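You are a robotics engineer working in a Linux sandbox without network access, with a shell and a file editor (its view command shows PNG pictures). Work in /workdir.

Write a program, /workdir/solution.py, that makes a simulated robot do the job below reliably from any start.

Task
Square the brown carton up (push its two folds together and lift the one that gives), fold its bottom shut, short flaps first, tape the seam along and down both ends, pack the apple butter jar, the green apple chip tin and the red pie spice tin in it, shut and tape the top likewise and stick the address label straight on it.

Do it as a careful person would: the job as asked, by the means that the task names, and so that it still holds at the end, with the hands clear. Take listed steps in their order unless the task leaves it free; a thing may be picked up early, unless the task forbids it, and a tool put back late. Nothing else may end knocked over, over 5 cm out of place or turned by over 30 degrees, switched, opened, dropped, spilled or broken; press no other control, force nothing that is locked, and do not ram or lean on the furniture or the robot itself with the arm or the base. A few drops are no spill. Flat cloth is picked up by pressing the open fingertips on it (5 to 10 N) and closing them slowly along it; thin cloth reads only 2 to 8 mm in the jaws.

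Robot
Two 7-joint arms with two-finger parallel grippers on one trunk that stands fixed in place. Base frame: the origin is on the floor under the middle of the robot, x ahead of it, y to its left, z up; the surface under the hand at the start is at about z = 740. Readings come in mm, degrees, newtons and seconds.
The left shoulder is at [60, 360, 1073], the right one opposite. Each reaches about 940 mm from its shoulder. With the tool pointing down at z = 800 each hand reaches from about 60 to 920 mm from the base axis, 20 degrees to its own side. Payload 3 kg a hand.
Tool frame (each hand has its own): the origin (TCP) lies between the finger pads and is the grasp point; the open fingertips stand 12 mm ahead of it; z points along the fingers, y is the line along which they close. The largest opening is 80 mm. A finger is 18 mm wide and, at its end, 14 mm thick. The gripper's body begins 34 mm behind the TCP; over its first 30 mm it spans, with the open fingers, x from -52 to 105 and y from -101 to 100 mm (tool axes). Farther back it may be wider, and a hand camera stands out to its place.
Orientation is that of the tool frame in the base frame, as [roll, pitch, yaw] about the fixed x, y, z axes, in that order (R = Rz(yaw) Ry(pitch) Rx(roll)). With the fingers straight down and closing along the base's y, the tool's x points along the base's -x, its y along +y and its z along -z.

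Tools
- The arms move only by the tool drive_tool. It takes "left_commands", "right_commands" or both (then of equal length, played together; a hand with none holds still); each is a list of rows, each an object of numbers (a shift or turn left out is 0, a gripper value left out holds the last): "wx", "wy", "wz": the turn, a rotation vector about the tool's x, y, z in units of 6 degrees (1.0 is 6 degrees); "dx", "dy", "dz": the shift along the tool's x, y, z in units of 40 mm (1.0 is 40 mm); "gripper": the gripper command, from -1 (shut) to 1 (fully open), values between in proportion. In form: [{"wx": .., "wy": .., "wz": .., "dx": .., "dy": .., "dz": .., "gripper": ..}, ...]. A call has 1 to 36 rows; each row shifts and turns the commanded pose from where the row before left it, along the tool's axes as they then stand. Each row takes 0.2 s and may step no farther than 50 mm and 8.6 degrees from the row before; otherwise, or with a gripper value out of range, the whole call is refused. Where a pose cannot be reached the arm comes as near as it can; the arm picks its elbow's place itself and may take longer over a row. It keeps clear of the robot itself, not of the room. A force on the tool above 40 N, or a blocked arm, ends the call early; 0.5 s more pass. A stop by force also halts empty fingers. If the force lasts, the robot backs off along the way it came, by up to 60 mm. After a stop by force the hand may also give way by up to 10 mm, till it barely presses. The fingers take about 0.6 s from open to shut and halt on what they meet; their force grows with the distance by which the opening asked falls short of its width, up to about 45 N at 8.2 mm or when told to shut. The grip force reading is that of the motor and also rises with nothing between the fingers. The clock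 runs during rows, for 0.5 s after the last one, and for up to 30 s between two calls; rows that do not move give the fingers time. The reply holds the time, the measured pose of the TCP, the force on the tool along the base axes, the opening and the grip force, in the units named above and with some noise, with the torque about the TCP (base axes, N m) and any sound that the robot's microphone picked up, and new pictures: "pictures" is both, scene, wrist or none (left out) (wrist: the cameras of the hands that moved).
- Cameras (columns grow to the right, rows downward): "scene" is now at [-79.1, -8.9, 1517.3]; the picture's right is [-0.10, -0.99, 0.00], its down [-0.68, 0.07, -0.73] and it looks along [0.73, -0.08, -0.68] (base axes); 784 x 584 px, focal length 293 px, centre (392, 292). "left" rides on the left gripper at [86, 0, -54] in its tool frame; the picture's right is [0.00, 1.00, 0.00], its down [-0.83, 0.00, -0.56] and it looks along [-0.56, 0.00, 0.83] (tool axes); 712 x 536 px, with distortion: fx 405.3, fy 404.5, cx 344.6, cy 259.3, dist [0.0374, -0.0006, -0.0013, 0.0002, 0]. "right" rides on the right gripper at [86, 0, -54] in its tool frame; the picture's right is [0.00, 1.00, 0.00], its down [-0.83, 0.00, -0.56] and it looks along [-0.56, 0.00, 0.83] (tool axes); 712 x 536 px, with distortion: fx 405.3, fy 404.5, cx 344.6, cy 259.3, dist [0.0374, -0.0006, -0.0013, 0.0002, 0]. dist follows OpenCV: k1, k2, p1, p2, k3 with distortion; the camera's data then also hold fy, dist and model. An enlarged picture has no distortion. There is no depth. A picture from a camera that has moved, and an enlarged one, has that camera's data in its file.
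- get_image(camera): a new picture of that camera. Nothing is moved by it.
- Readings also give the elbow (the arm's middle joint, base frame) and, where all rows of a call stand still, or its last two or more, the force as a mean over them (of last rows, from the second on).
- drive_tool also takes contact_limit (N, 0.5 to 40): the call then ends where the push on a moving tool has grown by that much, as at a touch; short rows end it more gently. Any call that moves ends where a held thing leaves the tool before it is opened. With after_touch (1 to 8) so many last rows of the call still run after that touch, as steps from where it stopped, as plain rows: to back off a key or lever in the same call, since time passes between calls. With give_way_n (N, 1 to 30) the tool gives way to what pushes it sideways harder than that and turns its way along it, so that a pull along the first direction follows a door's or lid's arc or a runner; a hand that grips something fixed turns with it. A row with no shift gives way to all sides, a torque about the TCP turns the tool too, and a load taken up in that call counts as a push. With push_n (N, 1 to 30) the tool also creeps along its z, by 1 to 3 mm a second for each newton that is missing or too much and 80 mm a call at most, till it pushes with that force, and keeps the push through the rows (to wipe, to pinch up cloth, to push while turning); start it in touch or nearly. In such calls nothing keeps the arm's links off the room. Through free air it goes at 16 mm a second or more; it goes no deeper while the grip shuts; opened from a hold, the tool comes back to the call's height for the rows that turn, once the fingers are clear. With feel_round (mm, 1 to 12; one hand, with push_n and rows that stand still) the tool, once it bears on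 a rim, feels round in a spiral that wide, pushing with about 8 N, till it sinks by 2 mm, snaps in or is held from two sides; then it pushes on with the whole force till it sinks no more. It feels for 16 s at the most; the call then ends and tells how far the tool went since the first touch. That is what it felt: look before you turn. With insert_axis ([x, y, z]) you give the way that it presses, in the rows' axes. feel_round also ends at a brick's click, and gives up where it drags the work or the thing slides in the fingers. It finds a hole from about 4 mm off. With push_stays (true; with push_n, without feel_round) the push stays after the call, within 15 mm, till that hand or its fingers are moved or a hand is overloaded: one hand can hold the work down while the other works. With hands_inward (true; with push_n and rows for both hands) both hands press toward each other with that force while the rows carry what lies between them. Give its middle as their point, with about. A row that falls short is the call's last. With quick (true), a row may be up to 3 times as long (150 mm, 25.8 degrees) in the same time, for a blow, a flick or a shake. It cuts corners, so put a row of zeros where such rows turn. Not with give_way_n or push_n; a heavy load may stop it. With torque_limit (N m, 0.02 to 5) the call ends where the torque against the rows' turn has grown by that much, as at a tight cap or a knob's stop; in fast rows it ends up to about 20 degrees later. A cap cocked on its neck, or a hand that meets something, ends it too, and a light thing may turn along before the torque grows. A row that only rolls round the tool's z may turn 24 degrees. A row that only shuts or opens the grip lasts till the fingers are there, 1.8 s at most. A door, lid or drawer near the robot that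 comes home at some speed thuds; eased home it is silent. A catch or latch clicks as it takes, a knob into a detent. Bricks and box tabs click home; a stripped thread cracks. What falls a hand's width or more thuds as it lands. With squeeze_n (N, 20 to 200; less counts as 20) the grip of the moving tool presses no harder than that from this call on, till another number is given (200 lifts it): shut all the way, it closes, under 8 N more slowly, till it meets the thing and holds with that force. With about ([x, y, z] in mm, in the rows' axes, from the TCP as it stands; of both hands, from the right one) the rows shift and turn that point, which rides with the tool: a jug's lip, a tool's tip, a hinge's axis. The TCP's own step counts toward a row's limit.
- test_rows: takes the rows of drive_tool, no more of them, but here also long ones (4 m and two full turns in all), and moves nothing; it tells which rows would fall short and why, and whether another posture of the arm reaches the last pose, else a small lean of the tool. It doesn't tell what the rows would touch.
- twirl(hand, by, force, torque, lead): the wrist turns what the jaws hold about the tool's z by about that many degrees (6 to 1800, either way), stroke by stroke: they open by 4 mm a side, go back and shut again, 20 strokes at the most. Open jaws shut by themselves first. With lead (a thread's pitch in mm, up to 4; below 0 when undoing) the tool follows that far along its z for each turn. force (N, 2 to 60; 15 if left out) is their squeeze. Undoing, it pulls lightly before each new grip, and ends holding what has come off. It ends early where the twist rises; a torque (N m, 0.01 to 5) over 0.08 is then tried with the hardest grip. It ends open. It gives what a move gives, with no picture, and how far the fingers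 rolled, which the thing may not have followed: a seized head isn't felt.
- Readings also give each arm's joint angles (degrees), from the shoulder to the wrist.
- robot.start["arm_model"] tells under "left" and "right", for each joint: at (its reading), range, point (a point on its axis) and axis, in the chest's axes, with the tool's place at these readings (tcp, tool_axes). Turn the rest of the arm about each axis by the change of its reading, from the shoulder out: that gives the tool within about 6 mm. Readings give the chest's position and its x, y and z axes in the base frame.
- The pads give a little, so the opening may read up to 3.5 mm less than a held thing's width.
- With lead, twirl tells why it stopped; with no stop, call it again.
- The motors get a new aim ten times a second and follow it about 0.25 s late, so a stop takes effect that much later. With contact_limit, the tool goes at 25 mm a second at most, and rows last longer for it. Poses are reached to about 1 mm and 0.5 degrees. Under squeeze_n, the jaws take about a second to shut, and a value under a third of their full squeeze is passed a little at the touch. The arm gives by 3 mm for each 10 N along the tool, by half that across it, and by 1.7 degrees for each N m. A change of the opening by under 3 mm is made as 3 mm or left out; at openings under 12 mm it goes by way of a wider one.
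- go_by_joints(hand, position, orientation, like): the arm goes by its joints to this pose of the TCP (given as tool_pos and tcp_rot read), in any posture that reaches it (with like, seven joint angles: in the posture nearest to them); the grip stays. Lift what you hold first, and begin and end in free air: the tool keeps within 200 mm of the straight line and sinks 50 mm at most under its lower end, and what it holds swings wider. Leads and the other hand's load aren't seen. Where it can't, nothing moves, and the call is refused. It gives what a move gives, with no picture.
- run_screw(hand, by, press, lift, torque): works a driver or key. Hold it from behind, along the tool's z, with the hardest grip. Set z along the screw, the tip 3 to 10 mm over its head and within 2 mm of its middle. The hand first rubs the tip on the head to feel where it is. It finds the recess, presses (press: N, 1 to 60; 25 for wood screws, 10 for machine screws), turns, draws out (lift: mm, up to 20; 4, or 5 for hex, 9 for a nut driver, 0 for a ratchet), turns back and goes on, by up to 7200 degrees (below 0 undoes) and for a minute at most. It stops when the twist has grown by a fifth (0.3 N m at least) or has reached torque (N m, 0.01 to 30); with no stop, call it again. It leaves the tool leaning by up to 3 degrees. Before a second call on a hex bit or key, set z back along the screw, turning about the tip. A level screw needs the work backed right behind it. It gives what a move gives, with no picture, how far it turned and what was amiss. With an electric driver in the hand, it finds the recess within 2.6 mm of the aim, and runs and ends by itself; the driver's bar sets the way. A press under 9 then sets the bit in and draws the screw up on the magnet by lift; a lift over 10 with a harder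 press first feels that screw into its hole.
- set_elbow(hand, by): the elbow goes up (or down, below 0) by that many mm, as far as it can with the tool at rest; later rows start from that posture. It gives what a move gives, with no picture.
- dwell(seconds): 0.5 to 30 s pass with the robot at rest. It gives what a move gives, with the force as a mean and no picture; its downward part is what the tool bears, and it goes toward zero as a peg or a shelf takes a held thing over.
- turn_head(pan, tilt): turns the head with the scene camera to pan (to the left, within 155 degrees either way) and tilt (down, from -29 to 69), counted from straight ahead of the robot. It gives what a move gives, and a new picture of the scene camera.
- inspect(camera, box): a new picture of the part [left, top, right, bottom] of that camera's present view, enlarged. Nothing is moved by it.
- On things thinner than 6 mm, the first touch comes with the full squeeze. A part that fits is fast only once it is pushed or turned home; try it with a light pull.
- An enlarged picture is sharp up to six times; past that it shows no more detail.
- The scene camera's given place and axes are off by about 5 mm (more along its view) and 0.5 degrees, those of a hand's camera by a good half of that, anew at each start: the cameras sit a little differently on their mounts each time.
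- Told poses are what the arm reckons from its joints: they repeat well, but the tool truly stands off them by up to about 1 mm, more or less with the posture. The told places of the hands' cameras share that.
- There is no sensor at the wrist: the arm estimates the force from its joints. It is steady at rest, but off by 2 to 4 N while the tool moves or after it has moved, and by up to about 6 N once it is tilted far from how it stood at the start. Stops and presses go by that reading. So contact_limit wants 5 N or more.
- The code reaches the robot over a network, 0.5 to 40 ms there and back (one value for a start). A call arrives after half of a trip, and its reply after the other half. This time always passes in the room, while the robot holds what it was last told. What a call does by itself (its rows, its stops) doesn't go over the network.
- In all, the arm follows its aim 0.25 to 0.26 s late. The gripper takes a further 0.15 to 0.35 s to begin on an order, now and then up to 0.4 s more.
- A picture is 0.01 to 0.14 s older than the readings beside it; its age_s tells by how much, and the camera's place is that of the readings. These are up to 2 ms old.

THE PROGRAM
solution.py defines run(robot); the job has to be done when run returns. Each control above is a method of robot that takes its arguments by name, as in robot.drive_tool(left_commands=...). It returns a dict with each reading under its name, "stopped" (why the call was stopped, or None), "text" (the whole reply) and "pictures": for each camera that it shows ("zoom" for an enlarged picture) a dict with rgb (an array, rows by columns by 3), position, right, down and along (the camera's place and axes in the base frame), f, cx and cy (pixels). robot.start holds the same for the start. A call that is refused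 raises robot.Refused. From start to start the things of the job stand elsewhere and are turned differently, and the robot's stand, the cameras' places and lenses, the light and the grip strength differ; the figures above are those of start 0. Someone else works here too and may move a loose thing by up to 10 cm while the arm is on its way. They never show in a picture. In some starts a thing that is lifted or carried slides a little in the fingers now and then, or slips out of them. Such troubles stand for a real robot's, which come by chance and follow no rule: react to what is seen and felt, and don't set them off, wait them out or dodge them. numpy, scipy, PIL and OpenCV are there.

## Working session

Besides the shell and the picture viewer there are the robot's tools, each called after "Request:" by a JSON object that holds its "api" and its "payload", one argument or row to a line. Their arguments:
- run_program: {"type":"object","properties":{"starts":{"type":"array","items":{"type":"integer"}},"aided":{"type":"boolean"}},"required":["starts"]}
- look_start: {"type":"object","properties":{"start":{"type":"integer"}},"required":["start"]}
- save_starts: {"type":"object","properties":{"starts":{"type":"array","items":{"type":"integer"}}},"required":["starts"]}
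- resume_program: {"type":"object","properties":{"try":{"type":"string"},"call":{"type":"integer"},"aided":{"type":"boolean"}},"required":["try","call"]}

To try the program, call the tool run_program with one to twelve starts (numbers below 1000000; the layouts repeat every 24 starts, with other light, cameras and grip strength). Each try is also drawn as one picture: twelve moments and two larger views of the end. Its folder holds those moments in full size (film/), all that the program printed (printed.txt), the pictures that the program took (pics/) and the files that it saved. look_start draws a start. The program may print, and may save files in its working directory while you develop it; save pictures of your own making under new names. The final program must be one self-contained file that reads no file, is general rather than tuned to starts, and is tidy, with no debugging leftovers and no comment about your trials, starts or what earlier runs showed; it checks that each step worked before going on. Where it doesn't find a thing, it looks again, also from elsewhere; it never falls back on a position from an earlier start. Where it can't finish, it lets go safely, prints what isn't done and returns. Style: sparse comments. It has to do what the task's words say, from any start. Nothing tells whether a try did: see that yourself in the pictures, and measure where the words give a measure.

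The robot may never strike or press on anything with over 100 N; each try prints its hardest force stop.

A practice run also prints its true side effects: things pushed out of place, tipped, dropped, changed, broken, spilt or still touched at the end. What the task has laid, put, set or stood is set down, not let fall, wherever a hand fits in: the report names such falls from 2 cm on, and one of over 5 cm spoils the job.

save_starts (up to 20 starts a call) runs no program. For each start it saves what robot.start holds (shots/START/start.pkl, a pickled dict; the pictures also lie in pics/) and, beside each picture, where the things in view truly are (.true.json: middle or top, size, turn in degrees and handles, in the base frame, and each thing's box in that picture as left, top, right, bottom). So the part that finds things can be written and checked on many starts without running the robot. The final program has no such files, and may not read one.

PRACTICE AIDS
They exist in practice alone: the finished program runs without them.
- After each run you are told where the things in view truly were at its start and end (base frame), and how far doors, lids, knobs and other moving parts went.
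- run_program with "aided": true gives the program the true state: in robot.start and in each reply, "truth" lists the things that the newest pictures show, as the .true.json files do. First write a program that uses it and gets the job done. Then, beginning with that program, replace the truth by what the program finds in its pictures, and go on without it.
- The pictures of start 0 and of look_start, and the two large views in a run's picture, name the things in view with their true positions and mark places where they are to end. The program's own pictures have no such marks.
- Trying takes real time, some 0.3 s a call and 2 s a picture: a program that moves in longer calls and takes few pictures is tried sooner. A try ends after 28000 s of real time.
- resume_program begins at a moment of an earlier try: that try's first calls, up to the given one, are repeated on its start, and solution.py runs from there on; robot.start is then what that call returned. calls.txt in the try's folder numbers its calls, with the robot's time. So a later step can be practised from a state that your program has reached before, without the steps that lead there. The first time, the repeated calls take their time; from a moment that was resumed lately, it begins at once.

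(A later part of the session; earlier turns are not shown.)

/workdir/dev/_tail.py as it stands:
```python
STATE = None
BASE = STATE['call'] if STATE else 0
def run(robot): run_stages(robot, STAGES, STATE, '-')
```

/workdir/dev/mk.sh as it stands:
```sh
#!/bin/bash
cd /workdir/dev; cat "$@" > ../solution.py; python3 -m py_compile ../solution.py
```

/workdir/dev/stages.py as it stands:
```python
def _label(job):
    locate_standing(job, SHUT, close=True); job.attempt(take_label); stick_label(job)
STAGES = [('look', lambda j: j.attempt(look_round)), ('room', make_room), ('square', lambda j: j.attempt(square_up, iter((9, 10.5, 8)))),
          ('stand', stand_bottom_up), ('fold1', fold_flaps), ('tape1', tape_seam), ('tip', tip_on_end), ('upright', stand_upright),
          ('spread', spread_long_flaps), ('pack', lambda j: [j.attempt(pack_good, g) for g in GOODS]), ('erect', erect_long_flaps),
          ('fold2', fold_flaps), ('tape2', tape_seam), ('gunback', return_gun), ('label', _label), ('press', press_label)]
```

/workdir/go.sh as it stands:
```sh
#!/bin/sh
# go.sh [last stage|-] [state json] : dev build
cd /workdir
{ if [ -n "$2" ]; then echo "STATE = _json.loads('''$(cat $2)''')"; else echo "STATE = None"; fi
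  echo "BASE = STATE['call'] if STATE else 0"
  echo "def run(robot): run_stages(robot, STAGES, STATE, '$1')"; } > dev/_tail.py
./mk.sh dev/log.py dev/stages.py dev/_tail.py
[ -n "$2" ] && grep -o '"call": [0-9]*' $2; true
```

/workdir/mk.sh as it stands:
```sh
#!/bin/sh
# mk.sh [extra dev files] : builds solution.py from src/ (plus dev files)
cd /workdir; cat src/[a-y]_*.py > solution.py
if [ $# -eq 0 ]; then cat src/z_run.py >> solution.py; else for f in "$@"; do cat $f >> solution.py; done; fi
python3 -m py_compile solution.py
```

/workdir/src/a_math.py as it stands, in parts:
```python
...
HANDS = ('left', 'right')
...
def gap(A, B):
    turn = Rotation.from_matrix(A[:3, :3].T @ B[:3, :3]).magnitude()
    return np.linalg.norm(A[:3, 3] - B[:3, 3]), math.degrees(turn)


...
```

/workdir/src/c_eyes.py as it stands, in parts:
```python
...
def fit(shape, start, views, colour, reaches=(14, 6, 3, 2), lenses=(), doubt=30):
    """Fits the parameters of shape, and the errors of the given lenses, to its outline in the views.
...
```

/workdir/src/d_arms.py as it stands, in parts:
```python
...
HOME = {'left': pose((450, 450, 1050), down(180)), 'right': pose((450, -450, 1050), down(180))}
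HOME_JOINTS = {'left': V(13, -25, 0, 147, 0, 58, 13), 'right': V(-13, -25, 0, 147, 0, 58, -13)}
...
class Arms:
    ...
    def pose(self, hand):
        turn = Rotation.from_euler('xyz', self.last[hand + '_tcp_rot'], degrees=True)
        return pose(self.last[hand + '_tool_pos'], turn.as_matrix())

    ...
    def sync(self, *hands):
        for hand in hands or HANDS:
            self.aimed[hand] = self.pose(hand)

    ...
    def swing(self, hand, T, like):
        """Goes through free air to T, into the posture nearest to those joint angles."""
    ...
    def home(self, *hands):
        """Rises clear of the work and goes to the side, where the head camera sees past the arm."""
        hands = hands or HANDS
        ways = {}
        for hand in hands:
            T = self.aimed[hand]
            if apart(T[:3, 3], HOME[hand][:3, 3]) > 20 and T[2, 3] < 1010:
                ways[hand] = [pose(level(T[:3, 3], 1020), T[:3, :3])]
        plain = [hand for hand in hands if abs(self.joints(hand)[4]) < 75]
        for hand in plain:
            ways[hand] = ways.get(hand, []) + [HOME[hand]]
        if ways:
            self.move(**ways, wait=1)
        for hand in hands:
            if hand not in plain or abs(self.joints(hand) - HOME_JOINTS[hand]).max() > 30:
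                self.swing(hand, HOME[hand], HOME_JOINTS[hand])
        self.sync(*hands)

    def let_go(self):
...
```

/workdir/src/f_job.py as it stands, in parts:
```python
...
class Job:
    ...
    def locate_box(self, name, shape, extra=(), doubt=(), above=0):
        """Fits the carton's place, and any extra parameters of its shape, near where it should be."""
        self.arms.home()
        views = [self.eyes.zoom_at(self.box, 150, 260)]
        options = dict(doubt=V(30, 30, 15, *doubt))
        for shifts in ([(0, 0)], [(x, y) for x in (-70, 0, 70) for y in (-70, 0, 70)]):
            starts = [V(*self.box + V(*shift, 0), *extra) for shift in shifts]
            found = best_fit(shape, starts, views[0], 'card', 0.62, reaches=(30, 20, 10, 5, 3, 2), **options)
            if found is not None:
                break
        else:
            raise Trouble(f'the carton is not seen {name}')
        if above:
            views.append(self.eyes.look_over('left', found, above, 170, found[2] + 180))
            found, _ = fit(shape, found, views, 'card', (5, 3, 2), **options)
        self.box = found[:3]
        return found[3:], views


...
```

Request:
{"api": "run_program", "payload": {
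  "starts": [0,3,8],
  "aided": true
}}

```text
start 0: the program ran to its end; ended at 286 s after 147 calls; force stops 0; side effects: parcel right bottom is still touched; picture: runs/043_start0/film.png
truly, at the start (base frame, mm): brown carton middle [646.0, -33.0, 742.0], turned -85.0 degrees; apple butter jar middle [726.0, 272.0, 773.0], turned 1.0 degrees; brown carton inside top [601.0, -38.0, 813.0], turned -85.0 degrees; green apple chip tin middle [732.0, 158.0, 775.0], turned -71.0 degrees; red pie spice tin middle [810.0, 46.0, 767.0], turned 113.0 degrees; address label middle [626.0, -371.0, 815.0], turned -71.0 degrees; brown carton back bottom flap middle [573.0, -181.0, 751.0], turned to 0.0 degrees (shut 90.0, open 0.0); label feeder middle [650.0, -362.0, 777.0], turned -71.0 degrees; brown carton back wall middle [659.0, -173.0, 751.0], turned to 178.0 degrees (shut 90.0, open 0.0); brown carton left bottom flap middle [561.0, -11.0, 748.0], turned to 0.0 degrees (shut 90.0, open 0.0); brown carton left wall middle [643.0, -3.0, 748.0], turned to 2.0 degrees (shut 90.0, open 0.0); brown carton front bottom flap middle [560.0, -42.0, 742.0], turned to 0.0 degrees (shut 90.0, open 0.0); brown carton back top flap middle [745.0, -164.0, 751.0], turned to 0.0 degrees (shut 90.0, open 0.0); brown carton left top flap middle [725.0, 5.0, 748.0], turned to 0.0 degrees (shut 90.0, open 0.0); brown carton front top flap middle [731.0, -25.0, 742.0], turned to 0.0 degrees (shut 90.0, open 0.0)
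truly, at the end (base frame, mm): brown carton middle [599.0, -58.0, 861.0], turned 0.0 degrees; apple butter jar middle [758.0, 374.0, 773.0], turned 1.0 degrees; brown carton inside top [598.0, 13.0, 906.0], turned 0.0 degrees; green apple chip tin middle [557.0, 375.0, 775.0], turned -85.0 degrees; red pie spice tin middle [662.0, 370.0, 767.0], turned 82.0 degrees; address label middle [626.0, -371.0, 815.0], turned -71.0 degrees; brown carton right bottom flap middle [692.0, 14.0, 942.0], turned to 19.6 degrees (shut 90.0, open 0.0); brown carton front bottom flap middle [599.0, -59.0, 948.0], turned to -0.9 degrees (shut 90.0, open 0.0); brown carton right wall middle [704.0, 14.0, 861.0], turned to 87.2 degrees (shut 90.0, open 0.0); brown carton back bottom flap middle [605.0, 86.0, 948.0], turned to -0.8 degrees (shut 90.0, open 0.0); brown carton left bottom flap middle [530.0, 12.0, 927.0], turned to 58.4 degrees (shut 90.0, open 0.0); brown carton back wall middle [605.0, 85.0, 861.0], turned to 92.8 degrees (shut 90.0, open 0.0); brown carton right top flap middle [704.0, 13.0, 779.0], turned to 0.0 degrees (shut 90.0, open 0.0); brown carton left wall middle [500.0, 13.0, 861.0], turned to 87.2 degrees (shut 90.0, open 0.0); brown carton front top flap middle [599.0, -58.0, 775.0], turned to 1.2 degrees (shut 90.0, open 0.0); brown carton back top flap middle [605.0, 85.0, 775.0], turned to 0.9 degrees (shut 90.0, open 0.0)
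truly, parts that move: brown carton back bottom flap turns from 90 (shut) to 0 (open) degrees: 0 at the start, -16 to 0 on the way, -0.8 at the end; brown carton back wall turns from 90 (shut) to 0 (open) degrees: 178 at the start, 45 to 178 on the way, 92.8 at the end; brown carton left bottom flap turns from 90 (shut) to 0 (open) degrees: 0 at the start, 0 to 111.7 on the way, 58.4 at the end; brown carton left wall turns from 90 (shut) to 0 (open) degrees: 2 at the start, 2 to 135 on the way, 87.2 at the end; brown carton front bottom flap turns from 90 (shut) to 0 (open) degrees: 0 at the start, -0.9 to 0 on the way, -0.9 at the end; brown carton back top flap turns from 90 (shut) to 0 (open) degrees: 0 at the start, 0 to 1.1 on the way, 0.9 at the end; brown carton left top flap turns from 90 (shut) to 0 (open) degrees: 0 at the start, 0 to 0 on the way, -0 at the end; brown carton front top flap turns from 90 (shut) to 0 (open) degrees: 0 at the start, 0 to 1.2 on the way, 1.2 at the end
Trying again: the green apple chip tin is not where it was
FAILED fold1 at call 147: a pose was out of reach

start 3: the program ran to its end; ended at 254 s after 128 calls; force stops 0; side effects: parcel right bottom is still touched; picture: runs/043_start3/film.png
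truly, at the start (base frame, mm): brown carton middle [680.0, 110.0, 742.0], turned -90.0 degrees; apple butter jar middle [656.0, 328.0, 773.0], turned -22.0 degrees; brown carton inside top [635.0, 110.0, 813.0], turned -90.0 degrees; green apple chip tin middle [789.0, 412.0, 775.0], turned -95.0 degrees; red pie spice tin middle [800.0, 318.0, 767.0], turned -48.0 degrees; address label middle [600.0, -240.0, 815.0], turned -90.0 degrees; label feeder middle [626.0, -240.0, 777.0], turned -90.0 degrees; brown carton right bottom flap middle [598.0, -60.0, 744.0], turned to -0.0 degrees (shut 90.0, open 0.0); brown carton back bottom flap middle [594.0, -30.0, 751.0], turned to 0.0 degrees (shut 90.0, open 0.0); brown carton right wall middle [680.0, -60.0, 744.0], turned to 2.0 degrees (shut 90.0, open 0.0); brown carton back wall middle [680.0, -30.0, 751.0], turned to 178.0 degrees (shut 90.0, open 0.0); brown carton right top flap middle [762.0, -60.0, 744.0], turned to -0.0 degrees (shut 90.0, open 0.0); brown carton back top flap middle [766.0, -30.0, 751.0], turned to 0.0 degrees (shut 90.0, open 0.0); red tape gun middle [729.0, -376.0, 769.0], turned 10.0 degrees; brown carton front bottom flap middle [594.0, 110.0, 742.0], turned to 0.0 degrees (shut 90.0, open 0.0); brown carton left bottom flap middle [598.0, 140.0, 748.0], turned to 0.0 degrees (shut 90.0, open 0.0)
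truly, at the end (base frame, mm): brown carton middle [598.0, -57.0, 861.0], turned 1.0 degrees; apple butter jar middle [658.0, 461.0, 773.0], turned -22.0 degrees; brown carton inside top [597.0, 15.0, 906.0], turned 1.0 degrees; green apple chip tin middle [558.0, 459.0, 775.0], turned -65.0 degrees; red pie spice tin middle [559.0, 557.0, 767.0], turned -109.0 degrees; address label middle [600.0, -240.0, 815.0], turned -90.0 degrees; brown carton right bottom flap middle [698.0, 17.0, 944.0], turned to 7.1 degrees (shut 90.0, open 0.0); brown carton front bottom flap middle [598.0, -56.0, 948.0], turned to 0.1 degrees (shut 90.0, open 0.0); brown carton right wall middle [702.0, 17.0, 861.0], turned to 87.0 degrees (shut 90.0, open 0.0); brown carton back bottom flap middle [602.0, 88.0, 948.0], turned to -0.8 degrees (shut 90.0, open 0.0); brown carton left bottom flap middle [528.0, 13.0, 927.0], turned to 58.0 degrees (shut 90.0, open 0.0); brown carton back wall middle [602.0, 87.0, 861.0], turned to 93.0 degrees (shut 90.0, open 0.0); brown carton right top flap middle [702.0, 17.0, 779.0], turned to 0.0 degrees (shut 90.0, open 0.0); brown carton left wall middle [498.0, 14.0, 861.0], turned to 87.0 degrees (shut 90.0, open 0.0); brown carton front top flap middle [598.0, -56.0, 775.0], turned to 0.8 degrees (shut 90.0, open 0.0); brown carton back top flap middle [602.0, 86.0, 775.0], turned to 1.4 degrees (shut 90.0, open 0.0)
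truly, parts that move: brown carton right bottom flap turns from 90 (shut) to 0 (open) degrees: -0 at the start, -0 to 7.1 on the way, 7.1 at the end; brown carton back bottom flap turns from 90 (shut) to 0 (open) degrees: 0 at the start, -13.3 to 0 on the way, -0.8 at the end; brown carton right wall turns from 90 (shut) to 0 (open) degrees: 2 at the start, 2 to 135 on the way, 87 at the end; brown carton back wall turns from 90 (shut) to 0 (open) degrees: 178 at the start, 45 to 178 on the way, 93 at the end; brown carton right top flap turns from 90 (shut) to 0 (open) degrees: -0 at the start, -0 to -0 on the way, 0 at the end; brown carton back top flap turns from 90 (shut) to 0 (open) degrees: 0 at the start, -0.1 to 1.8 on the way, 1.4 at the end; brown carton front bottom flap turns from 90 (shut) to 0 (open) degrees: 0 at the start, 0 to 0.1 on the way, 0.1 at the end; brown carton left bottom flap turns from 90 (shut) to 0 (open) degrees: 0 at the start, 0 to 110.8 on the way, 58 at the end
FAILED fold1 at call 128: a pose was out of reach

start 8: the program ran to its end; ended at 265 s after 131 calls; force stops 0; side effects: parcel right bottom is still touched; picture: runs/043_start8/film.png
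truly, at the start (base frame, mm): brown carton middle [676.0, 35.0, 742.0], turned -95.0 degrees; apple butter jar middle [713.0, 202.0, 773.0], turned -156.0 degrees; brown carton inside top [631.0, 38.0, 813.0], turned -95.0 degrees; green apple chip tin middle [920.0, 117.0, 775.0], turned 140.0 degrees; red pie spice tin middle [721.0, 314.0, 767.0], turned 102.0 degrees; address label middle [704.0, -290.0, 815.0], turned -91.0 degrees; brown carton right bottom flap middle [579.0, -128.0, 744.0], turned to -0.0 degrees (shut 90.0, open 0.0); brown carton back bottom flap middle [578.0, -97.0, 751.0], turned to 0.0 degrees (shut 90.0, open 0.0); brown carton back wall middle [664.0, -105.0, 751.0], turned to 178.0 degrees (shut 90.0, open 0.0); label feeder middle [730.0, -290.0, 777.0], turned -91.0 degrees; brown carton left bottom flap middle [596.0, 72.0, 748.0], turned to 0.0 degrees (shut 90.0, open 0.0); brown carton left wall middle [678.0, 65.0, 748.0], turned to 2.0 degrees (shut 90.0, open 0.0); brown carton back top flap middle [750.0, -112.0, 751.0], turned to 0.0 degrees (shut 90.0, open 0.0); brown carton front bottom flap middle [590.0, 42.0, 742.0], turned to 0.0 degrees (shut 90.0, open 0.0); brown carton left top flap middle [760.0, 57.0, 748.0], turned to 0.0 degrees (shut 90.0, open 0.0); brown carton front top flap middle [762.0, 27.0, 742.0], turned to 0.0 degrees (shut 90.0, open 0.0)
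truly, at the end (base frame, mm): brown carton middle [627.0, -59.0, 861.0], turned -2.0 degrees; apple butter jar middle [647.0, 493.0, 773.0], turned 129.0 degrees; brown carton inside top [630.0, 12.0, 906.0], turned -2.0 degrees; green apple chip tin middle [605.0, 405.0, 775.0], turned -145.0 degrees; red pie spice tin middle [705.0, 412.0, 767.0], turned 177.0 degrees; address label middle [704.0, -290.0, 815.0], turned -91.0 degrees; brown carton right bottom flap middle [728.0, 9.0, 943.0], turned to 12.7 degrees (shut 90.0, open 0.0); brown carton front bottom flap middle [627.0, -60.0, 948.0], turned to -0.1 degrees (shut 90.0, open 0.0); brown carton right wall middle [735.0, 8.0, 861.0], turned to 86.7 degrees (shut 90.0, open 0.0); brown carton back bottom flap middle [640.0, 84.0, 948.0], turned to -0.9 degrees (shut 90.0, open 0.0); brown carton left bottom flap middle [562.0, 13.0, 927.0], turned to 57.5 degrees (shut 90.0, open 0.0); brown carton back wall middle [640.0, 84.0, 861.0], turned to 93.3 degrees (shut 90.0, open 0.0); brown carton right top flap middle [735.0, 8.0, 779.0], turned to 0.0 degrees (shut 90.0, open 0.0); brown carton left wall middle [532.0, 16.0, 861.0], turned to 86.7 degrees (shut 90.0, open 0.0); brown carton front top flap middle [627.0, -59.0, 775.0], turned to 1.0 degrees (shut 90.0, open 0.0); brown carton back top flap middle [640.0, 83.0, 775.0], turned to 1.2 degrees (shut 90.0, open 0.0)
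truly, parts that move: brown carton right bottom flap turns from 90 (shut) to 0 (open) degrees: -0 at the start, -0 to 12.7 on the way, 12.7 at the end; brown carton back bottom flap turns from 90 (shut) to 0 (open) degrees: 0 at the start, -16.4 to 0 on the way, -0.9 at the end; brown carton back wall turns from 90 (shut) to 0 (open) degrees: 178 at the start, 45 to 178 on the way, 93.3 at the end; brown carton left bottom flap turns from 90 (shut) to 0 (open) degrees: 0 at the start, 0 to 110.3 on the way, 57.5 at the end; brown carton left wall turns from 90 (shut) to 0 (open) degrees: 2 at the start, 2 to 135 on the way, 86.7 at the end; brown carton back top flap turns from 90 (shut) to 0 (open) degrees: 0 at the start, 0 to 1.4 on the way, 1.2 at the end; brown carton front bottom flap turns from 90 (shut) to 0 (open) degrees: 0 at the start, -0.1 to 0 on the way, -0.1 at the end; brown carton left top flap turns from 90 (shut) to 0 (open) degrees: 0 at the start, 0 to 0 on the way, -0 at the end
FAILED fold1 at call 131: a pose was out of reach
```

```bash
cd /workdir && for s in 0 3 8; do echo "--- $s"; grep -A40 '== stand' runs/043_start$s/log.txt | cut -c1-420; done
```

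```text
--- 0
== stand done, call 130, t=249 box [603.8  11.2   1.3]
131 [250.3] drive locate_box:777>home:638 |l p450.4,450.0,1050.1 F-1.2,-0.9,0.1 o30.2 g0 q5,-25,-17,147,-9,58,-6 |r p449.9,-450.3,1050.7 F-2.1,0.0,-0.3 o36.0 g0 q1,-25,-14,147,-7,58,-8 
132 [250.3] inspe _logged_box:1514>locate_box:778  [601.0, -61.0, 861.0] 1.0 90
133 [253.8] drive locate_box:788>look_over:689 |l p517.6,10.0,1150.1 F-0.6,-0.3,0.2 o79.7 g0 q24,2,14,104,-0,74,39 
134 [253.8] get_i locate_box:788>look_over:690 front T=1.2 left wall=86.0 right wall=86.0 [601.0, -61.0, 861.0] 1.0 90
      box standing [604.6  11.3   1.3] [ 1.2 -0.5  0.4  0.6 86.2]
135 [257.2] drive fold_flaps:1170>fold_short:1113 |l p496.0,35.8,1006.0 F-0.7,-1.4,1.5 o0.0 g34 q22,4,14,124,-1,52,-52 
136 [258.6] drive fold_flaps:1170>fold_short:1114 |l p496.4,36.0,990.9 F-1.2,-0.7,4.1 o0.0 g35 q22,5,14,125,-2,50,-51 
137 [260.9] drive fold_flaps:1170>fold_short:1115 |l p531.5,36.4,986.1 F-2.8,0.1,6.9 o0.0 g35 q22,10,13,120,-3,51,-52 
138 [265.3] drive fold_flaps:1170>fold_short:1116 |l p562.6,37.1,902.4 F0.4,1.0,4.4 o0.0 g34 q21,22,12,117,-6,42,-52 
139 [267.8] drive fold_flaps:1170>fold_short:1117 |l p549.5,37.3,982.6 F-0.8,0.8,0.0 o0.0 g34 q21,12,13,116,-4,51,-53 
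140 [271.4] drive fold_flaps:1170>fold_short:1118 |l p448.6,450.6,1049.1 F-0.2,-0.5,0.5 o0.0 g34 q-5,-25,-8,147,-3,57,-11 
141 [272.4] drive locate_box:777>home:638 |l p448.8,449.9,1048.7 F-0.5,-0.7,0.0 o0.0 g35 q-5,-25,-8,147,-3,57,-10 |r p450.5,-449.7,1050.3 F-0.6,0.3,0.6 o36.0 g0 q1,-25,-14,147,-7,58,-8 
142 [272.4] inspe _logged_box:1514>locate_box:778  [599.0, -58.0, 861.0] 0.0 90
143 [275.8] drive locate_box:788>look_over:689 |l p517.7,13.5,1147.1 F-0.3,-0.9,-0.2 o79.7 g0 q14,3,24,104,-1,74,38 
144 [275.8] get_i locate_box:788>look_over:690 front T=1.0 left B=58.4 left wall=87.1 right wall=87.1 [599.0, -58.0, 861.0] 0.0 90
      box standing [602.6  13.6   0.1] [ 1.1 -0.5 61.  -0.4 87.3]
145 [281.7] drive fold_flaps:1172>fold_short:1113 |r p708.1,-18.5,1004.3 F-1.3,-0.3,0.3 o0.0 g35 q154,-65,-102,83,-50,67,-41 
146 [283.1] drive fold_flaps:1172>fold_short:1114 |r p707.8,-17.9,992.8 F-1.6,-1.6,10.0 o0.0 g34 q154,-66,-103,84,-51,66,-40 
147 [285.9] drive fold_flaps:1172>fold_short:1115 |r p684.3,-17.5,988.7 F1.0,-0.3,7.2 o0.0 g34 q150,-80,-88,89,-69,75,-32 right hand out of reach, approached as far as the arm can: row 9 (row 9: the arm would meet the other arm; short by 3.0 mm and 1.0 degrees)
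FAILED fold1 at call 147: a pose was out of reach
Traceback (most recent call last):
  File "solution.py", line 1521, in run_stages
    try: f(job)
         ~^^^^^
  File "solution.py", line 1172, in fold_flaps
    fold_short(job, 'right')
    ~~~~~~~~~~^^^^^^^^^^^^^^
  File "solution.py", line 1115, in fold_short
    arms.go(hand, [edge(a, -preload(a)) for a in range(5, 31, 5)], step=6)
    ~~~~~~~^^^^^^^^^^^^^^^^^^^^^^^^^^^^^^^^^^^^^^^^^^^^^^^^^^^^^^^^^^^^^^^
  File "solution.py", line 611, in go
    return self.move(**{hand: way}, jaws=None if jaws is None else {hand: jaws}, **options)
           ~~~~~~~~~^^^^^^^^^^^^^^^^^^^^^^^^^^^^^^^^^^^^^^^^^^^^^^^^^^^^^^^^^^^^^^^^^^^^^^^
  File "solution.py", line 602, in move
    raise Trouble(reply['stopped'] or 'a pose was out of reach')
<run_path>.Trouble: a pose was out of reach

--- 3
== stand done, call 111, t=217 box [607.   12.8   1.1]
112 [218.0] drive locate_box:777>home:638 |l p450.0,450.6,1050.3 F-1.1,-0.1,0.5 o30.4 g0 q5,-25,-18,147,-9,58,-6 |r p449.7,-450.0,1050.2 F2.5,-2.9,1.7 o35.9 g0 q1,-25,-13,147,-7,58,-7 
113 [218.0] inspe _logged_box:1514>locate_box:778 back B=-1.0 [603.0, -59.0, 861.0] 1.0 90
114 [221.5] drive locate_box:788>look_over:689 |l p524.0,11.0,1148.4 F-1.2,0.5,-0.7 o79.9 g0 q24,3,13,103,-1,74,39 
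115 [221.5] get_i locate_box:788>look_over:690 back B=-1.0 front T=1.3 left wall=86.3 right wall=86.3 [603.0, -59.0, 861.0] 1.0 90
      box standing [607.5  13.5   1.2] [ 1.5 -0.5 -0.6  0.6 86.4]
116 [224.8] drive fold_flaps:1170>fold_short:1113 |l p502.5,38.4,1005.1 F-0.7,-0.3,-0.4 o0.0 g24 q22,4,14,124,-1,52,-52 
117 [226.2] drive fold_flaps:1170>fold_short:1114 |l p503.3,37.8,991.3 F-0.9,1.4,7.3 o0.0 g23 q22,6,14,124,-2,50,-52 
118 [228.5] drive fold_flaps:1170>fold_short:1115 |l p537.2,38.9,983.9 F-3.2,0.2,5.3 o0.0 g23 q21,10,13,119,-3,51,-53 
119 [232.8] drive fold_flaps:1170>fold_short:1116 |l p569.7,39.9,902.2 F0.2,0.7,6.4 o0.0 g24 q21,22,12,116,-6,43,-52 
120 [235.3] drive fold_flaps:1170>fold_short:1117 |l p555.8,40.1,981.7 F-1.2,-0.5,-1.3 o0.0 g23 q20,13,13,116,-4,52,-53 
121 [239.6] drive fold_flaps:1170>fold_short:1118 |l p450.1,448.9,1049.0 F-1.4,0.1,0.0 o0.0 g24 q-6,-25,-7,147,-4,57,-10 
122 [241.2] drive locate_box:777>home:638 |l p450.1,450.0,1049.0 F-2.0,-0.2,-0.2 o0.0 g24 q-6,-25,-7,147,-4,57,-10 |r p450.4,-449.7,1050.2 F1.4,-1.6,0.9 o35.9 g0 q1,-25,-13,147,-7,58,-8 
123 [241.2] inspe _logged_box:1514>locate_box:778  [602.0, -56.0, 861.0] 1.0 90
124 [244.7] drive locate_box:788>look_over:689 |l p521.6,14.6,1148.7 F-1.0,0.5,-0.7 o79.9 g0 q14,3,24,104,-1,74,39 
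125 [244.7] get_i locate_box:788>look_over:690 left B=58.0 left wall=87.4 right wall=87.4 [602.0, -56.0, 861.0] 1.0 90
      box standing [604.7  16.2   1.2] [ 1.3 -0.7 54.6  0.8 87.6]
126 [250.6] drive fold_flaps:1172>fold_short:1113 |r p710.4,-12.6,1009.5 F0.8,-3.3,1.7 o0.0 g24 q155,-69,-98,81,-56,70,-40 
127 [251.9] drive fold_flaps:1172>fold_short:1114 |r p710.3,-12.6,993.3 F0.8,-2.3,2.2 o0.0 g24 q155,-70,-99,82,-56,69,-40 
128 [254.4] drive fold_flaps:1172>fold_short:1115 |r p692.3,-13.3,993.2 F3.8,-2.0,4.3 o0.0 g23 q152,-86,-82,86,-76,81,-33 right hand out of reach, approached as far as the arm can: row 7 (row 7: the arm would meet the other arm; short by 6.0 mm and 0.0 degrees)
FAILED fold1 at call 128: a pose was out of reach
Traceback (most recent call last):
  File "solution.py", line 1521, in run_stages
    try: f(job)
         ~^^^^^
  File "solution.py", line 1172, in fold_flaps
    fold_short(job, 'right')
    ~~~~~~~~~~^^^^^^^^^^^^^^
  File "solution.py", line 1115, in fold_short
    arms.go(hand, [edge(a, -preload(a)) for a in range(5, 31, 5)], step=6)
    ~~~~~~~^^^^^^^^^^^^^^^^^^^^^^^^^^^^^^^^^^^^^^^^^^^^^^^^^^^^^^^^^^^^^^^
  File "solution.py", line 611, in go
    return self.move(**{hand: way}, jaws=None if jaws is None else {hand: jaws}, **options)
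           ~~~~~~~~~^^^^^^^^^^^^^^^^^^^^^^^^^^^^^^^^^^^^^^^^^^^^^^^^^^^^^^^^^^^^^^^^^^^^^^^
  File "solution.py", line 602, in move
    raise Trouble(reply['stopped'] or 'a pose was out of reach')
<run_path>.Trouble: a pose was out of reach

--- 8
== stand done, call 114, t=229 box [641.1   8.6  -3.1]
115 [230.2] drive locate_box:777>home:638 |l p450.3,450.0,1049.0 F1.1,0.3,1.2 o30.2 g0 q5,-26,-17,147,-9,58,-6 |r p449.6,-449.5,1050.0 F0.9,-1.5,-1.2 o35.8 g0 q1,-25,-13,147,-7,58,-8 
116 [230.2] inspe _logged_box:1514>locate_box:778  [632.0, -63.0, 861.0] -3.0 90
117 [233.7] drive locate_box:788>look_over:689 |l p558.8,13.8,1150.5 F-0.6,-0.1,1.0 o79.8 g0 q24,8,11,96,-2,76,33 
118 [233.7] get_i locate_box:788>look_over:690 front T=1.5 left wall=86.1 right wall=86.1 [632.0, -63.0, 861.0] -3.0 90
      box standing [641.3   9.1  -2.9] [ 0.3 -0.3  0.4 -0.1 86. ]
119 [237.0] drive fold_flaps:1170>fold_short:1113 |l p537.8,41.8,1007.0 F-0.7,-0.2,1.0 o0.0 g21 q19,9,15,118,-2,54,-58 
120 [238.3] drive fold_flaps:1170>fold_short:1114 |l p537.9,42.0,991.2 F-0.5,-0.2,3.7 o0.0 g21 q19,10,15,119,-3,52,-57 
121 [240.7] drive fold_flaps:1170>fold_short:1115 |l p572.8,38.9,986.2 F-0.7,0.2,6.7 o0.0 g21 q19,15,14,112,-4,53,-58 
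122 [245.0] drive fold_flaps:1170>fold_short:1116 |l p604.0,38.3,902.6 F1.1,-0.2,2.7 o0.0 g20 q21,26,10,108,-6,46,-59 
123 [247.5] drive fold_flaps:1170>fold_short:1117 |l p590.7,39.4,982.7 F-1.3,-0.3,-0.7 o0.0 g21 q20,18,12,109,-4,54,-59 
124 [251.0] drive fold_flaps:1170>fold_short:1118 |l p449.0,450.4,1049.9 F-0.1,-1.5,-0.4 o0.0 g20 q-7,-25,-6,147,-3,57,-11 
125 [251.9] drive locate_box:777>home:638 |l p449.1,450.4,1049.9 F-1.0,-0.8,1.4 o0.0 g21 q-7,-25,-6,147,-3,58,-11 |r p449.8,-449.5,1050.0 F1.4,-0.7,-0.7 o35.8 g0 q1,-25,-13,147,-7,58,-8 
126 [251.9] inspe _logged_box:1514>locate_box:778  [631.0, -59.0, 861.0] -2.0 90
127 [255.3] drive locate_box:788>look_over:689 |l p553.9,15.1,1148.8 F2.7,-0.3,-0.5 o79.5 g0 q13,8,23,97,-3,76,35 
128 [255.3] get_i locate_box:788>look_over:690 back T=1.3 left B=57.5 left wall=87.2 right wall=87.2 [631.0, -59.0, 861.0] -2.0 90
      box standing [637.9  12.7  -2.1] [ 0.7 -0.5 61.1  0.2 87.2]
129 [261.4] drive fold_flaps:1172>fold_short:1113 |r p740.7,-22.1,1006.1 F0.2,-2.0,0.6 o0.0 g31 q159,-68,-103,74,-51,70,-42 
130 [262.7] drive fold_flaps:1172>fold_short:1114 |r p740.8,-21.9,993.7 F1.4,-1.1,7.2 o0.0 g31 q159,-68,-103,75,-52,68,-42 
131 [265.2] drive fold_flaps:1172>fold_short:1115 |r p722.4,-21.5,991.6 F3.7,-0.2,3.8 o0.0 g31 q155,-87,-82,79,-78,82,-34 right hand out of reach, approached as far as the arm can: row 7 (row 7: the arm would meet the other arm; short by 5.0 mm and 0.0 degrees)
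FAILED fold1 at call 131: a pose was out of reach
Traceback (most recent call last):
  File "solution.py", line 1521, in run_stages
    try: f(job)
         ~^^^^^
  File "solution.py", line 1172, in fold_flaps
    fold_short(job, 'right')
    ~~~~~~~~~~^^^^^^^^^^^^^^
  File "solution.py", line 1115, in fold_short
    arms.go(hand, [edge(a, -preload(a)) for a in range(5, 31, 5)], step=6)
    ~~~~~~~^^^^^^^^^^^^^^^^^^^^^^^^^^^^^^^^^^^^^^^^^^^^^^^^^^^^^^^^^^^^^^^
  File "solution.py", line 611, in go
    return self.move(**{hand: way}, jaws=None if jaws is None else {hand: jaws}, **options)
           ~~~~~~~~~^^^^^^^^^^^^^^^^^^^^^^^^^^^^^^^^^^^^^^^^^^^^^^^^^^^^^^^^^^^^^^^^^^^^^^^
  File "solution.py", line 602, in move
    raise Trouble(reply['stopped'] or 'a pose was out of reach')
<run_path>.Trouble: a pose was out of reach
```

```bash
cd /workdir && python3 - <<'E'
import re
p='src/f_job.py'; s=open(p).read()
s=s.replace("""            found, _ = fit(shape, found, views, 'card', (5, 3, 2), **options)
""","""            found, _ = fit(shape, found, views, 'card', (5, 3, 2), **options)
            self.arms.home('left')
""")
open(p,'w').write(s)
E
grep -n "Trying\|green" runs/043_start0/log.txt | head; sed -n 20,60p runs/043_start0/log.txt | cut -c1-230; ./go.sh - runs/043_start0/state_stand.json
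```

```text
20 [27.3] drive search:721>home:638 |l p450.0,449.5,1050.1 F-1.1,-0.7,-0.9 o79.9 g0 q-16,-24,4,147,1,57,-14 |r p450.7,-449.6,1050.4 F-0.8,-0.2,-0.1 o79.9 g0 q-12,-24,-1,147,-0,57,-13 
21 [27.3] inspe search:724>zoom_across:686  [646.0, -33.0, 742.0] -85.0 0
22 [28.5] drive search:721>home:638 |l p451.1,449.6,1050.0 F-0.8,-0.9,-0.9 o79.9 g0 q-16,-24,3,147,2,57,-14 |r p449.6,-450.7,1050.2 F-0.6,-0.5,0.1 o79.9 g0 q-12,-24,-1,147,-0,58,-13 
23 [28.5] inspe search:724>zoom_across:686  [646.0, -33.0, 742.0] -85.0 0
== look done, call 23, t=28 box [ 652.4 -103.   -84.6]
24 [29.6] drive search:721>home:638 |l p449.2,450.7,1050.0 F-0.4,-0.5,-1.0 o79.9 g0 q-16,-24,3,147,2,57,-14 |r p449.7,-449.5,1049.9 F-0.8,-0.7,0.1 o79.9 g0 q-12,-24,-1,147,-0,57,-13 
25 [29.6] inspe search:724>zoom_across:686  [646.0, -33.0, 742.0] -85.0 0
26 [30.8] drive search:721>home:638 |l p450.4,449.6,1050.0 F-0.5,-0.3,-1.8 o79.9 g0 q-16,-24,3,147,2,57,-14 |r p450.6,-450.5,1050.0 F-0.6,-1.0,0.2 o79.9 g0 q-12,-25,-1,147,-1,57,-12 
27 [30.8] inspe search:724>zoom_across:686  [646.0, -33.0, 742.0] -85.0 0
28 [31.9] drive search:721>home:638 |l p449.3,449.6,1049.8 F-0.6,-0.3,-1.3 o79.9 g0 q-16,-25,3,147,2,57,-14 |r p449.8,-449.7,1050.4 F-0.8,-1.0,-0.2 o79.9 g0 q-12,-24,-1,147,-0,57,-13 
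29 [31.9] inspe search:724>zoom_across:686  [646.0, -33.0, 742.0] -85.0 0
30 [35.3] drive put_one_aside:900>take_good:852 |l p731.2,155.4,860.9 F-0.6,-0.1,-1.1 o79.9 g0 q5,42,14,90,-13,50,-6 
31 [36.7] drive put_one_aside:900>take_good:853 |l p731.4,156.0,836.5 F-1.4,0.0,-0.9 o79.9 g0 q6,44,14,90,-13,48,-6 
32 [36.7] get_i put_one_aside:900>take_good:854 left wall=2.0 [646.0, -33.0, 742.0] -85.0 0
33 [37.9] drive make_room:914>let_go:653 |l p731.3,156.4,866.5 F-0.9,-0.6,-0.3 o79.9 g0 q5,41,14,90,-12,50,-6 
34 [41.6] drive let_go:654>home:638 |l p450.8,451.0,1049.6 F-0.4,-0.1,-0.5 o79.9 g0 q-17,-24,4,147,2,57,-15 |r p449.8,-450.3,1049.6 F-1.7,0.2,-0.8 o79.9 g0 q-12,-24,-1,147,-0,57,-13 
35 [43.0] go_by home:641>swing:620 |l p449.9,450.2,1049.5 F-0.6,0.3,0.0 o79.9 g0 q5,-26,-17,147,-9,58,-6 
36 [44.0] drive search:721>home:638 |l p449.7,450.0,1050.7 F-0.7,-0.2,-0.1 o79.9 g0 q5,-26,-17,147,-8,58,-6 |r p449.8,-449.8,1050.0 F-1.9,0.1,-0.6 o79.9 g0 q-12,-24,-1,147,-0,57,-13 
37 [44.0] inspe search:724>zoom_across:686  [646.0, -33.0, 742.0] -85.0 0
38 [45.1] drive search:721>home:638 |l p450.6,450.3,1049.6 F-0.9,-0.7,0.2 o79.9 g0 q5,-25,-17,147,-9,58,-6 |r p449.7,-449.8,1050.0 F-1.9,0.1,-0.6 o79.9 g0 q-12,-24,-1,147,-0,57,-13 
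39 [45.1] inspe search:724>zoom_across:686  [646.0, -33.0, 742.0] -85.0 0
40 [46.3] drive search:721>home:638 |l p449.7,449.2,1050.6 F-0.8,-0.7,0.3 o79.9 g0 q5,-26,-17,147,-9,58,-6 |r p450.7,-450.1,1049.9 F-1.4,0.1,-0.7 o79.9 g0 q-12,-24,-1,147,-1,57,-12 
41 [46.3] inspe search:724>zoom_across:686  [646.0, -33.0, 742.0] -85.0 0
42 [49.3] drive put_one_aside:900>take_good:852 |l p672.9,200.8,861.0 F-0.4,-1.6,-0.3 o79.9 g0 q18,30,-4,109,4,41,27 
43 [50.6] drive put_one_aside:900>take_good:853 |l p672.7,200.0,837.1 F0.3,-1.3,0.0 o79.9 g0 q18,33,-3,109,4,38,27 
44 [50.6] get_i put_one_aside:900>take_good:854 left wall=2.0 [646.0, -33.0, 742.0] -85.0 0
45 [53.2] drive put_one_aside:900>take_good:858 |l p674.0,201.4,792.6 F-0.7,-1.1,0.1 o79.9 g0 q17,38,-3,107,4,34,27 
46 [55.0] drive put_one_aside:900>take_good:860 |l p673.9,201.5,792.6 F-0.8,-0.9,0.0 o53.8 g45 q17,38,-3,107,4,34,27 
47 [58.6] drive make_room:914>put_one_aside:901 |l p558.0,374.2,813.9 F-0.5,0.4,-1.0 o53.8 g44 q4,20,-5,137,5,23,-5 
48 [60.3] drive make_room:914>put_one_aside:904 |l p557.7,374.5,793.0 F-1.5,-0.3,1.8 o53.8 g45 q3,23,-4,137,6,20,-6 
49 [61.7] drive make_room:914>put_one_aside:905 |l p558.5,374.5,792.3 F-0.8,-0.6,0.1 o79.7 g0 q3,23,-4,136,6,21,-6 
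50 [63.2] drive make_room:914>put_one_aside:906 |l p557.8,374.5,901.8 F-1.2,-0.5,-1.1 o79.7 g0 q5,7,-6,138,2,35,-3 
51 [65.4] drive search:721>home:638 |l p450.2,451.0,1049.3 F-0.3,0.6,-1.3 o79.7 g0 q1,-25,-14,147,-6,58,-8 |r p449.5,-449.8,1049.9 F-1.4,-1.1,-0.6 o79.9 g0 q-12,-24,-1,147,-0,58,-13 
52 [65.4] inspe search:724>zoom_across:686  [646.0, -33.0, 742.0] -85.0 0
53 [66.5] drive search:721>home:638 |l p449.9,449.8,1050.5 F-0.4,1.1,-0.6 o79.7 g0 q1,-25,-13,147,-7,58,-7 |r p450.5,-450.2,1050.1 F-1.5,-1.1,-0.5 o79.9 g0 q-12,-24,-1,147,-0,57,-13 
54 [66.5] inspe search:724>zoom_across:686  [646.0, -33.0, 742.0] -85.0 0
55 [67.7] drive search:721>home:638 |l p450.0,449.8,1050.4 F-0.5,0.7,-0.4 o79.7 g0 q1,-25,-13,147,-7,58,-7 |r p449.5,-450.2,1049.9 F-0.9,-0.8,-0.2 o79.9 g0 q-12,-25,-1,148,-0,57,-13 
56 [67.7] inspe search:724>zoom_across:686  [646.0, -33.0, 742.0] -85.0 0
57 [71.7] drive put_one_aside:900>take_good:852 |l p806.0,41.6,848.2 F-2.2,0.0,-0.7 o79.7 g0 q24,58,-1,66,-8,42,29 
58 [73.1] drive put_one_aside:900>take_good:853 |l p805.4,42.1,824.3 F-0.5,-0.7,-0.7 o79.7 g0 q24,60,-1,66,-8,40,29 
59 [73.1] get_i put_one_aside:900>take_good:854 left wall=2.0 [646.0, -33.0, 742.0] -85.0 0
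"call": 130
```

```bash
cd /workdir && python3 - <<'E'
p='src/d_arms.py'; s=open(p).read()
s=s.replace("""        hands = hands or HANDS
        ways = {}
        for hand in hands:
            T = self.aimed[hand]""","""        hands = [hand for hand in hands or HANDS if max(gap(self.pose(hand), HOME[hand])) > 4]
        ways = {}
        for hand in hands:
            T = self.aimed[hand]""")
s=s.replace("""                self.swing(hand, HOME[hand], HOME_JOINTS[hand])
        self.sync(*hands)
""","""                self.swing(hand, HOME[hand], HOME_JOINTS[hand])
            self.sync(hand)
""")
open(p,'w').write(s)
E
./go.sh - runs/043_start0/state_stand.json
```

```text
"call": 130
```

Request:
{"api": "resume_program", "payload": {
  "try": "043_start0",
  "call": 130,
  "aided": true
}}

```text
start 0: the program ran to its end; ended at 466 s after 84 calls; force stops 0; side effects: parcel is still touched; parcel back is still touched; picture: runs/044_start0/film.png
truly, at the start (base frame, mm): brown carton middle [646.0, -33.0, 742.0], turned -85.0 degrees; apple butter jar middle [726.0, 272.0, 773.0], turned 1.0 degrees; brown carton inside top [601.0, -38.0, 813.0], turned -85.0 degrees; green apple chip tin middle [732.0, 158.0, 775.0], turned -71.0 degrees; red pie spice tin middle [810.0, 46.0, 767.0], turned 113.0 degrees; address label middle [626.0, -371.0, 815.0], turned -71.0 degrees; brown carton back bottom flap middle [573.0, -181.0, 751.0], turned to 0.0 degrees (shut 90.0, open 0.0); label feeder middle [650.0, -362.0, 777.0], turned -71.0 degrees; brown carton back wall middle [659.0, -173.0, 751.0], turned to 178.0 degrees (shut 90.0, open 0.0); brown carton left bottom flap middle [561.0, -11.0, 748.0], turned to 0.0 degrees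 (shut 90.0, open 0.0); brown carton left wall middle [643.0, -3.0, 748.0], turned to 2.0 degrees (shut 90.0, open 0.0); brown carton front bottom flap middle [560.0, -42.0, 742.0], turned to 0.0 degrees (shut 90.0, open 0.0); brown carton back top flap middle [745.0, -164.0, 751.0], turned to 0.0 degrees (shut 90.0, open 0.0); brown carton left top flap middle [725.0, 5.0, 748.0], turned to 0.0 degrees (shut 90.0, open 0.0); brown carton front top flap middle [731.0, -25.0, 742.0], turned to 0.0 degrees (shut 90.0, open 0.0)
truly, at the end (base frame, mm): brown carton middle [647.0, 20.0, 877.0], turned 5.0 degrees; apple butter jar middle [758.0, 374.0, 773.0], turned 1.0 degrees; brown carton inside top [683.0, 96.0, 885.0], turned 5.0 degrees; green apple chip tin middle [557.0, 375.0, 775.0], turned -85.0 degrees; red pie spice tin middle [662.0, 370.0, 767.0], turned 82.0 degrees; address label middle [626.0, -371.0, 815.0], turned -71.0 degrees; brown carton back wall middle [632.0, 163.0, 876.0], turned to 90.1 degrees (shut 90.0, open 0.0); brown carton front bottom flap middle [692.0, 61.0, 886.0], turned to 90.3 degrees (shut 90.0, open 0.0); brown carton back bottom flap middle [685.0, 133.0, 886.0], turned to 90.3 degrees (shut 90.0, open 0.0); brown carton left bottom flap middle [673.0, 95.0, 950.0], turned to 89.9 degrees (shut 90.0, open 0.0); brown carton left wall middle [621.0, 90.0, 977.0], turned to 89.9 degrees (shut 90.0, open 0.0); brown carton front top flap middle [562.0, 12.0, 862.0], turned to 1.2 degrees (shut 90.0, open 0.0); brown carton back top flap middle [548.0, 154.0, 861.0], turned to 0.3 degrees (shut 90.0, open 0.0); brown carton left top flap middle [541.0, 82.0, 962.0], turned to 0.0 degrees (shut 90.0, open 0.0); brown carton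 right bottom flap middle [697.0, 97.0, 820.0], turned to 89.9 degrees (shut 90.0, open 0.0); brown carton right wall middle [658.0, 93.0, 777.0], turned to 89.9 degrees (shut 90.0, open 0.0)
truly, parts that move: brown carton back bottom flap turns from 90 (shut) to 0 (open) degrees: 0 at the start, -16 to 90.3 on the way, 90.3 at the end; brown carton back wall turns from 90 (shut) to 0 (open) degrees: 178 at the start, 45 to 178 on the way, 90.1 at the end; brown carton left bottom flap turns from 90 (shut) to 0 (open) degrees: 0 at the start, 0 to 110.1 on the way, 89.9 at the end; brown carton left wall turns from 90 (shut) to 0 (open) degrees: 2 at the start, 2 to 135 on the way, 89.9 at the end; brown carton front bottom flap turns from 90 (shut) to 0 (open) degrees: 0 at the start, -0.4 to 90.3 on the way, 90.3 at the end; brown carton back top flap turns from 90 (shut) to 0 (open) degrees: 0 at the start, -0.3 to 6.8 on the way, 0.3 at the end; brown carton left top flap turns from 90 (shut) to 0 (open) degrees: 0 at the start, 0 to 0 on the way, 0 at the end; brown carton front top flap turns from 90 (shut) to 0 (open) degrees: 0 at the start, 0 to 1.5 on the way, 1.2 at the end
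FAILED tip at call 214: a pose was out of reach
```

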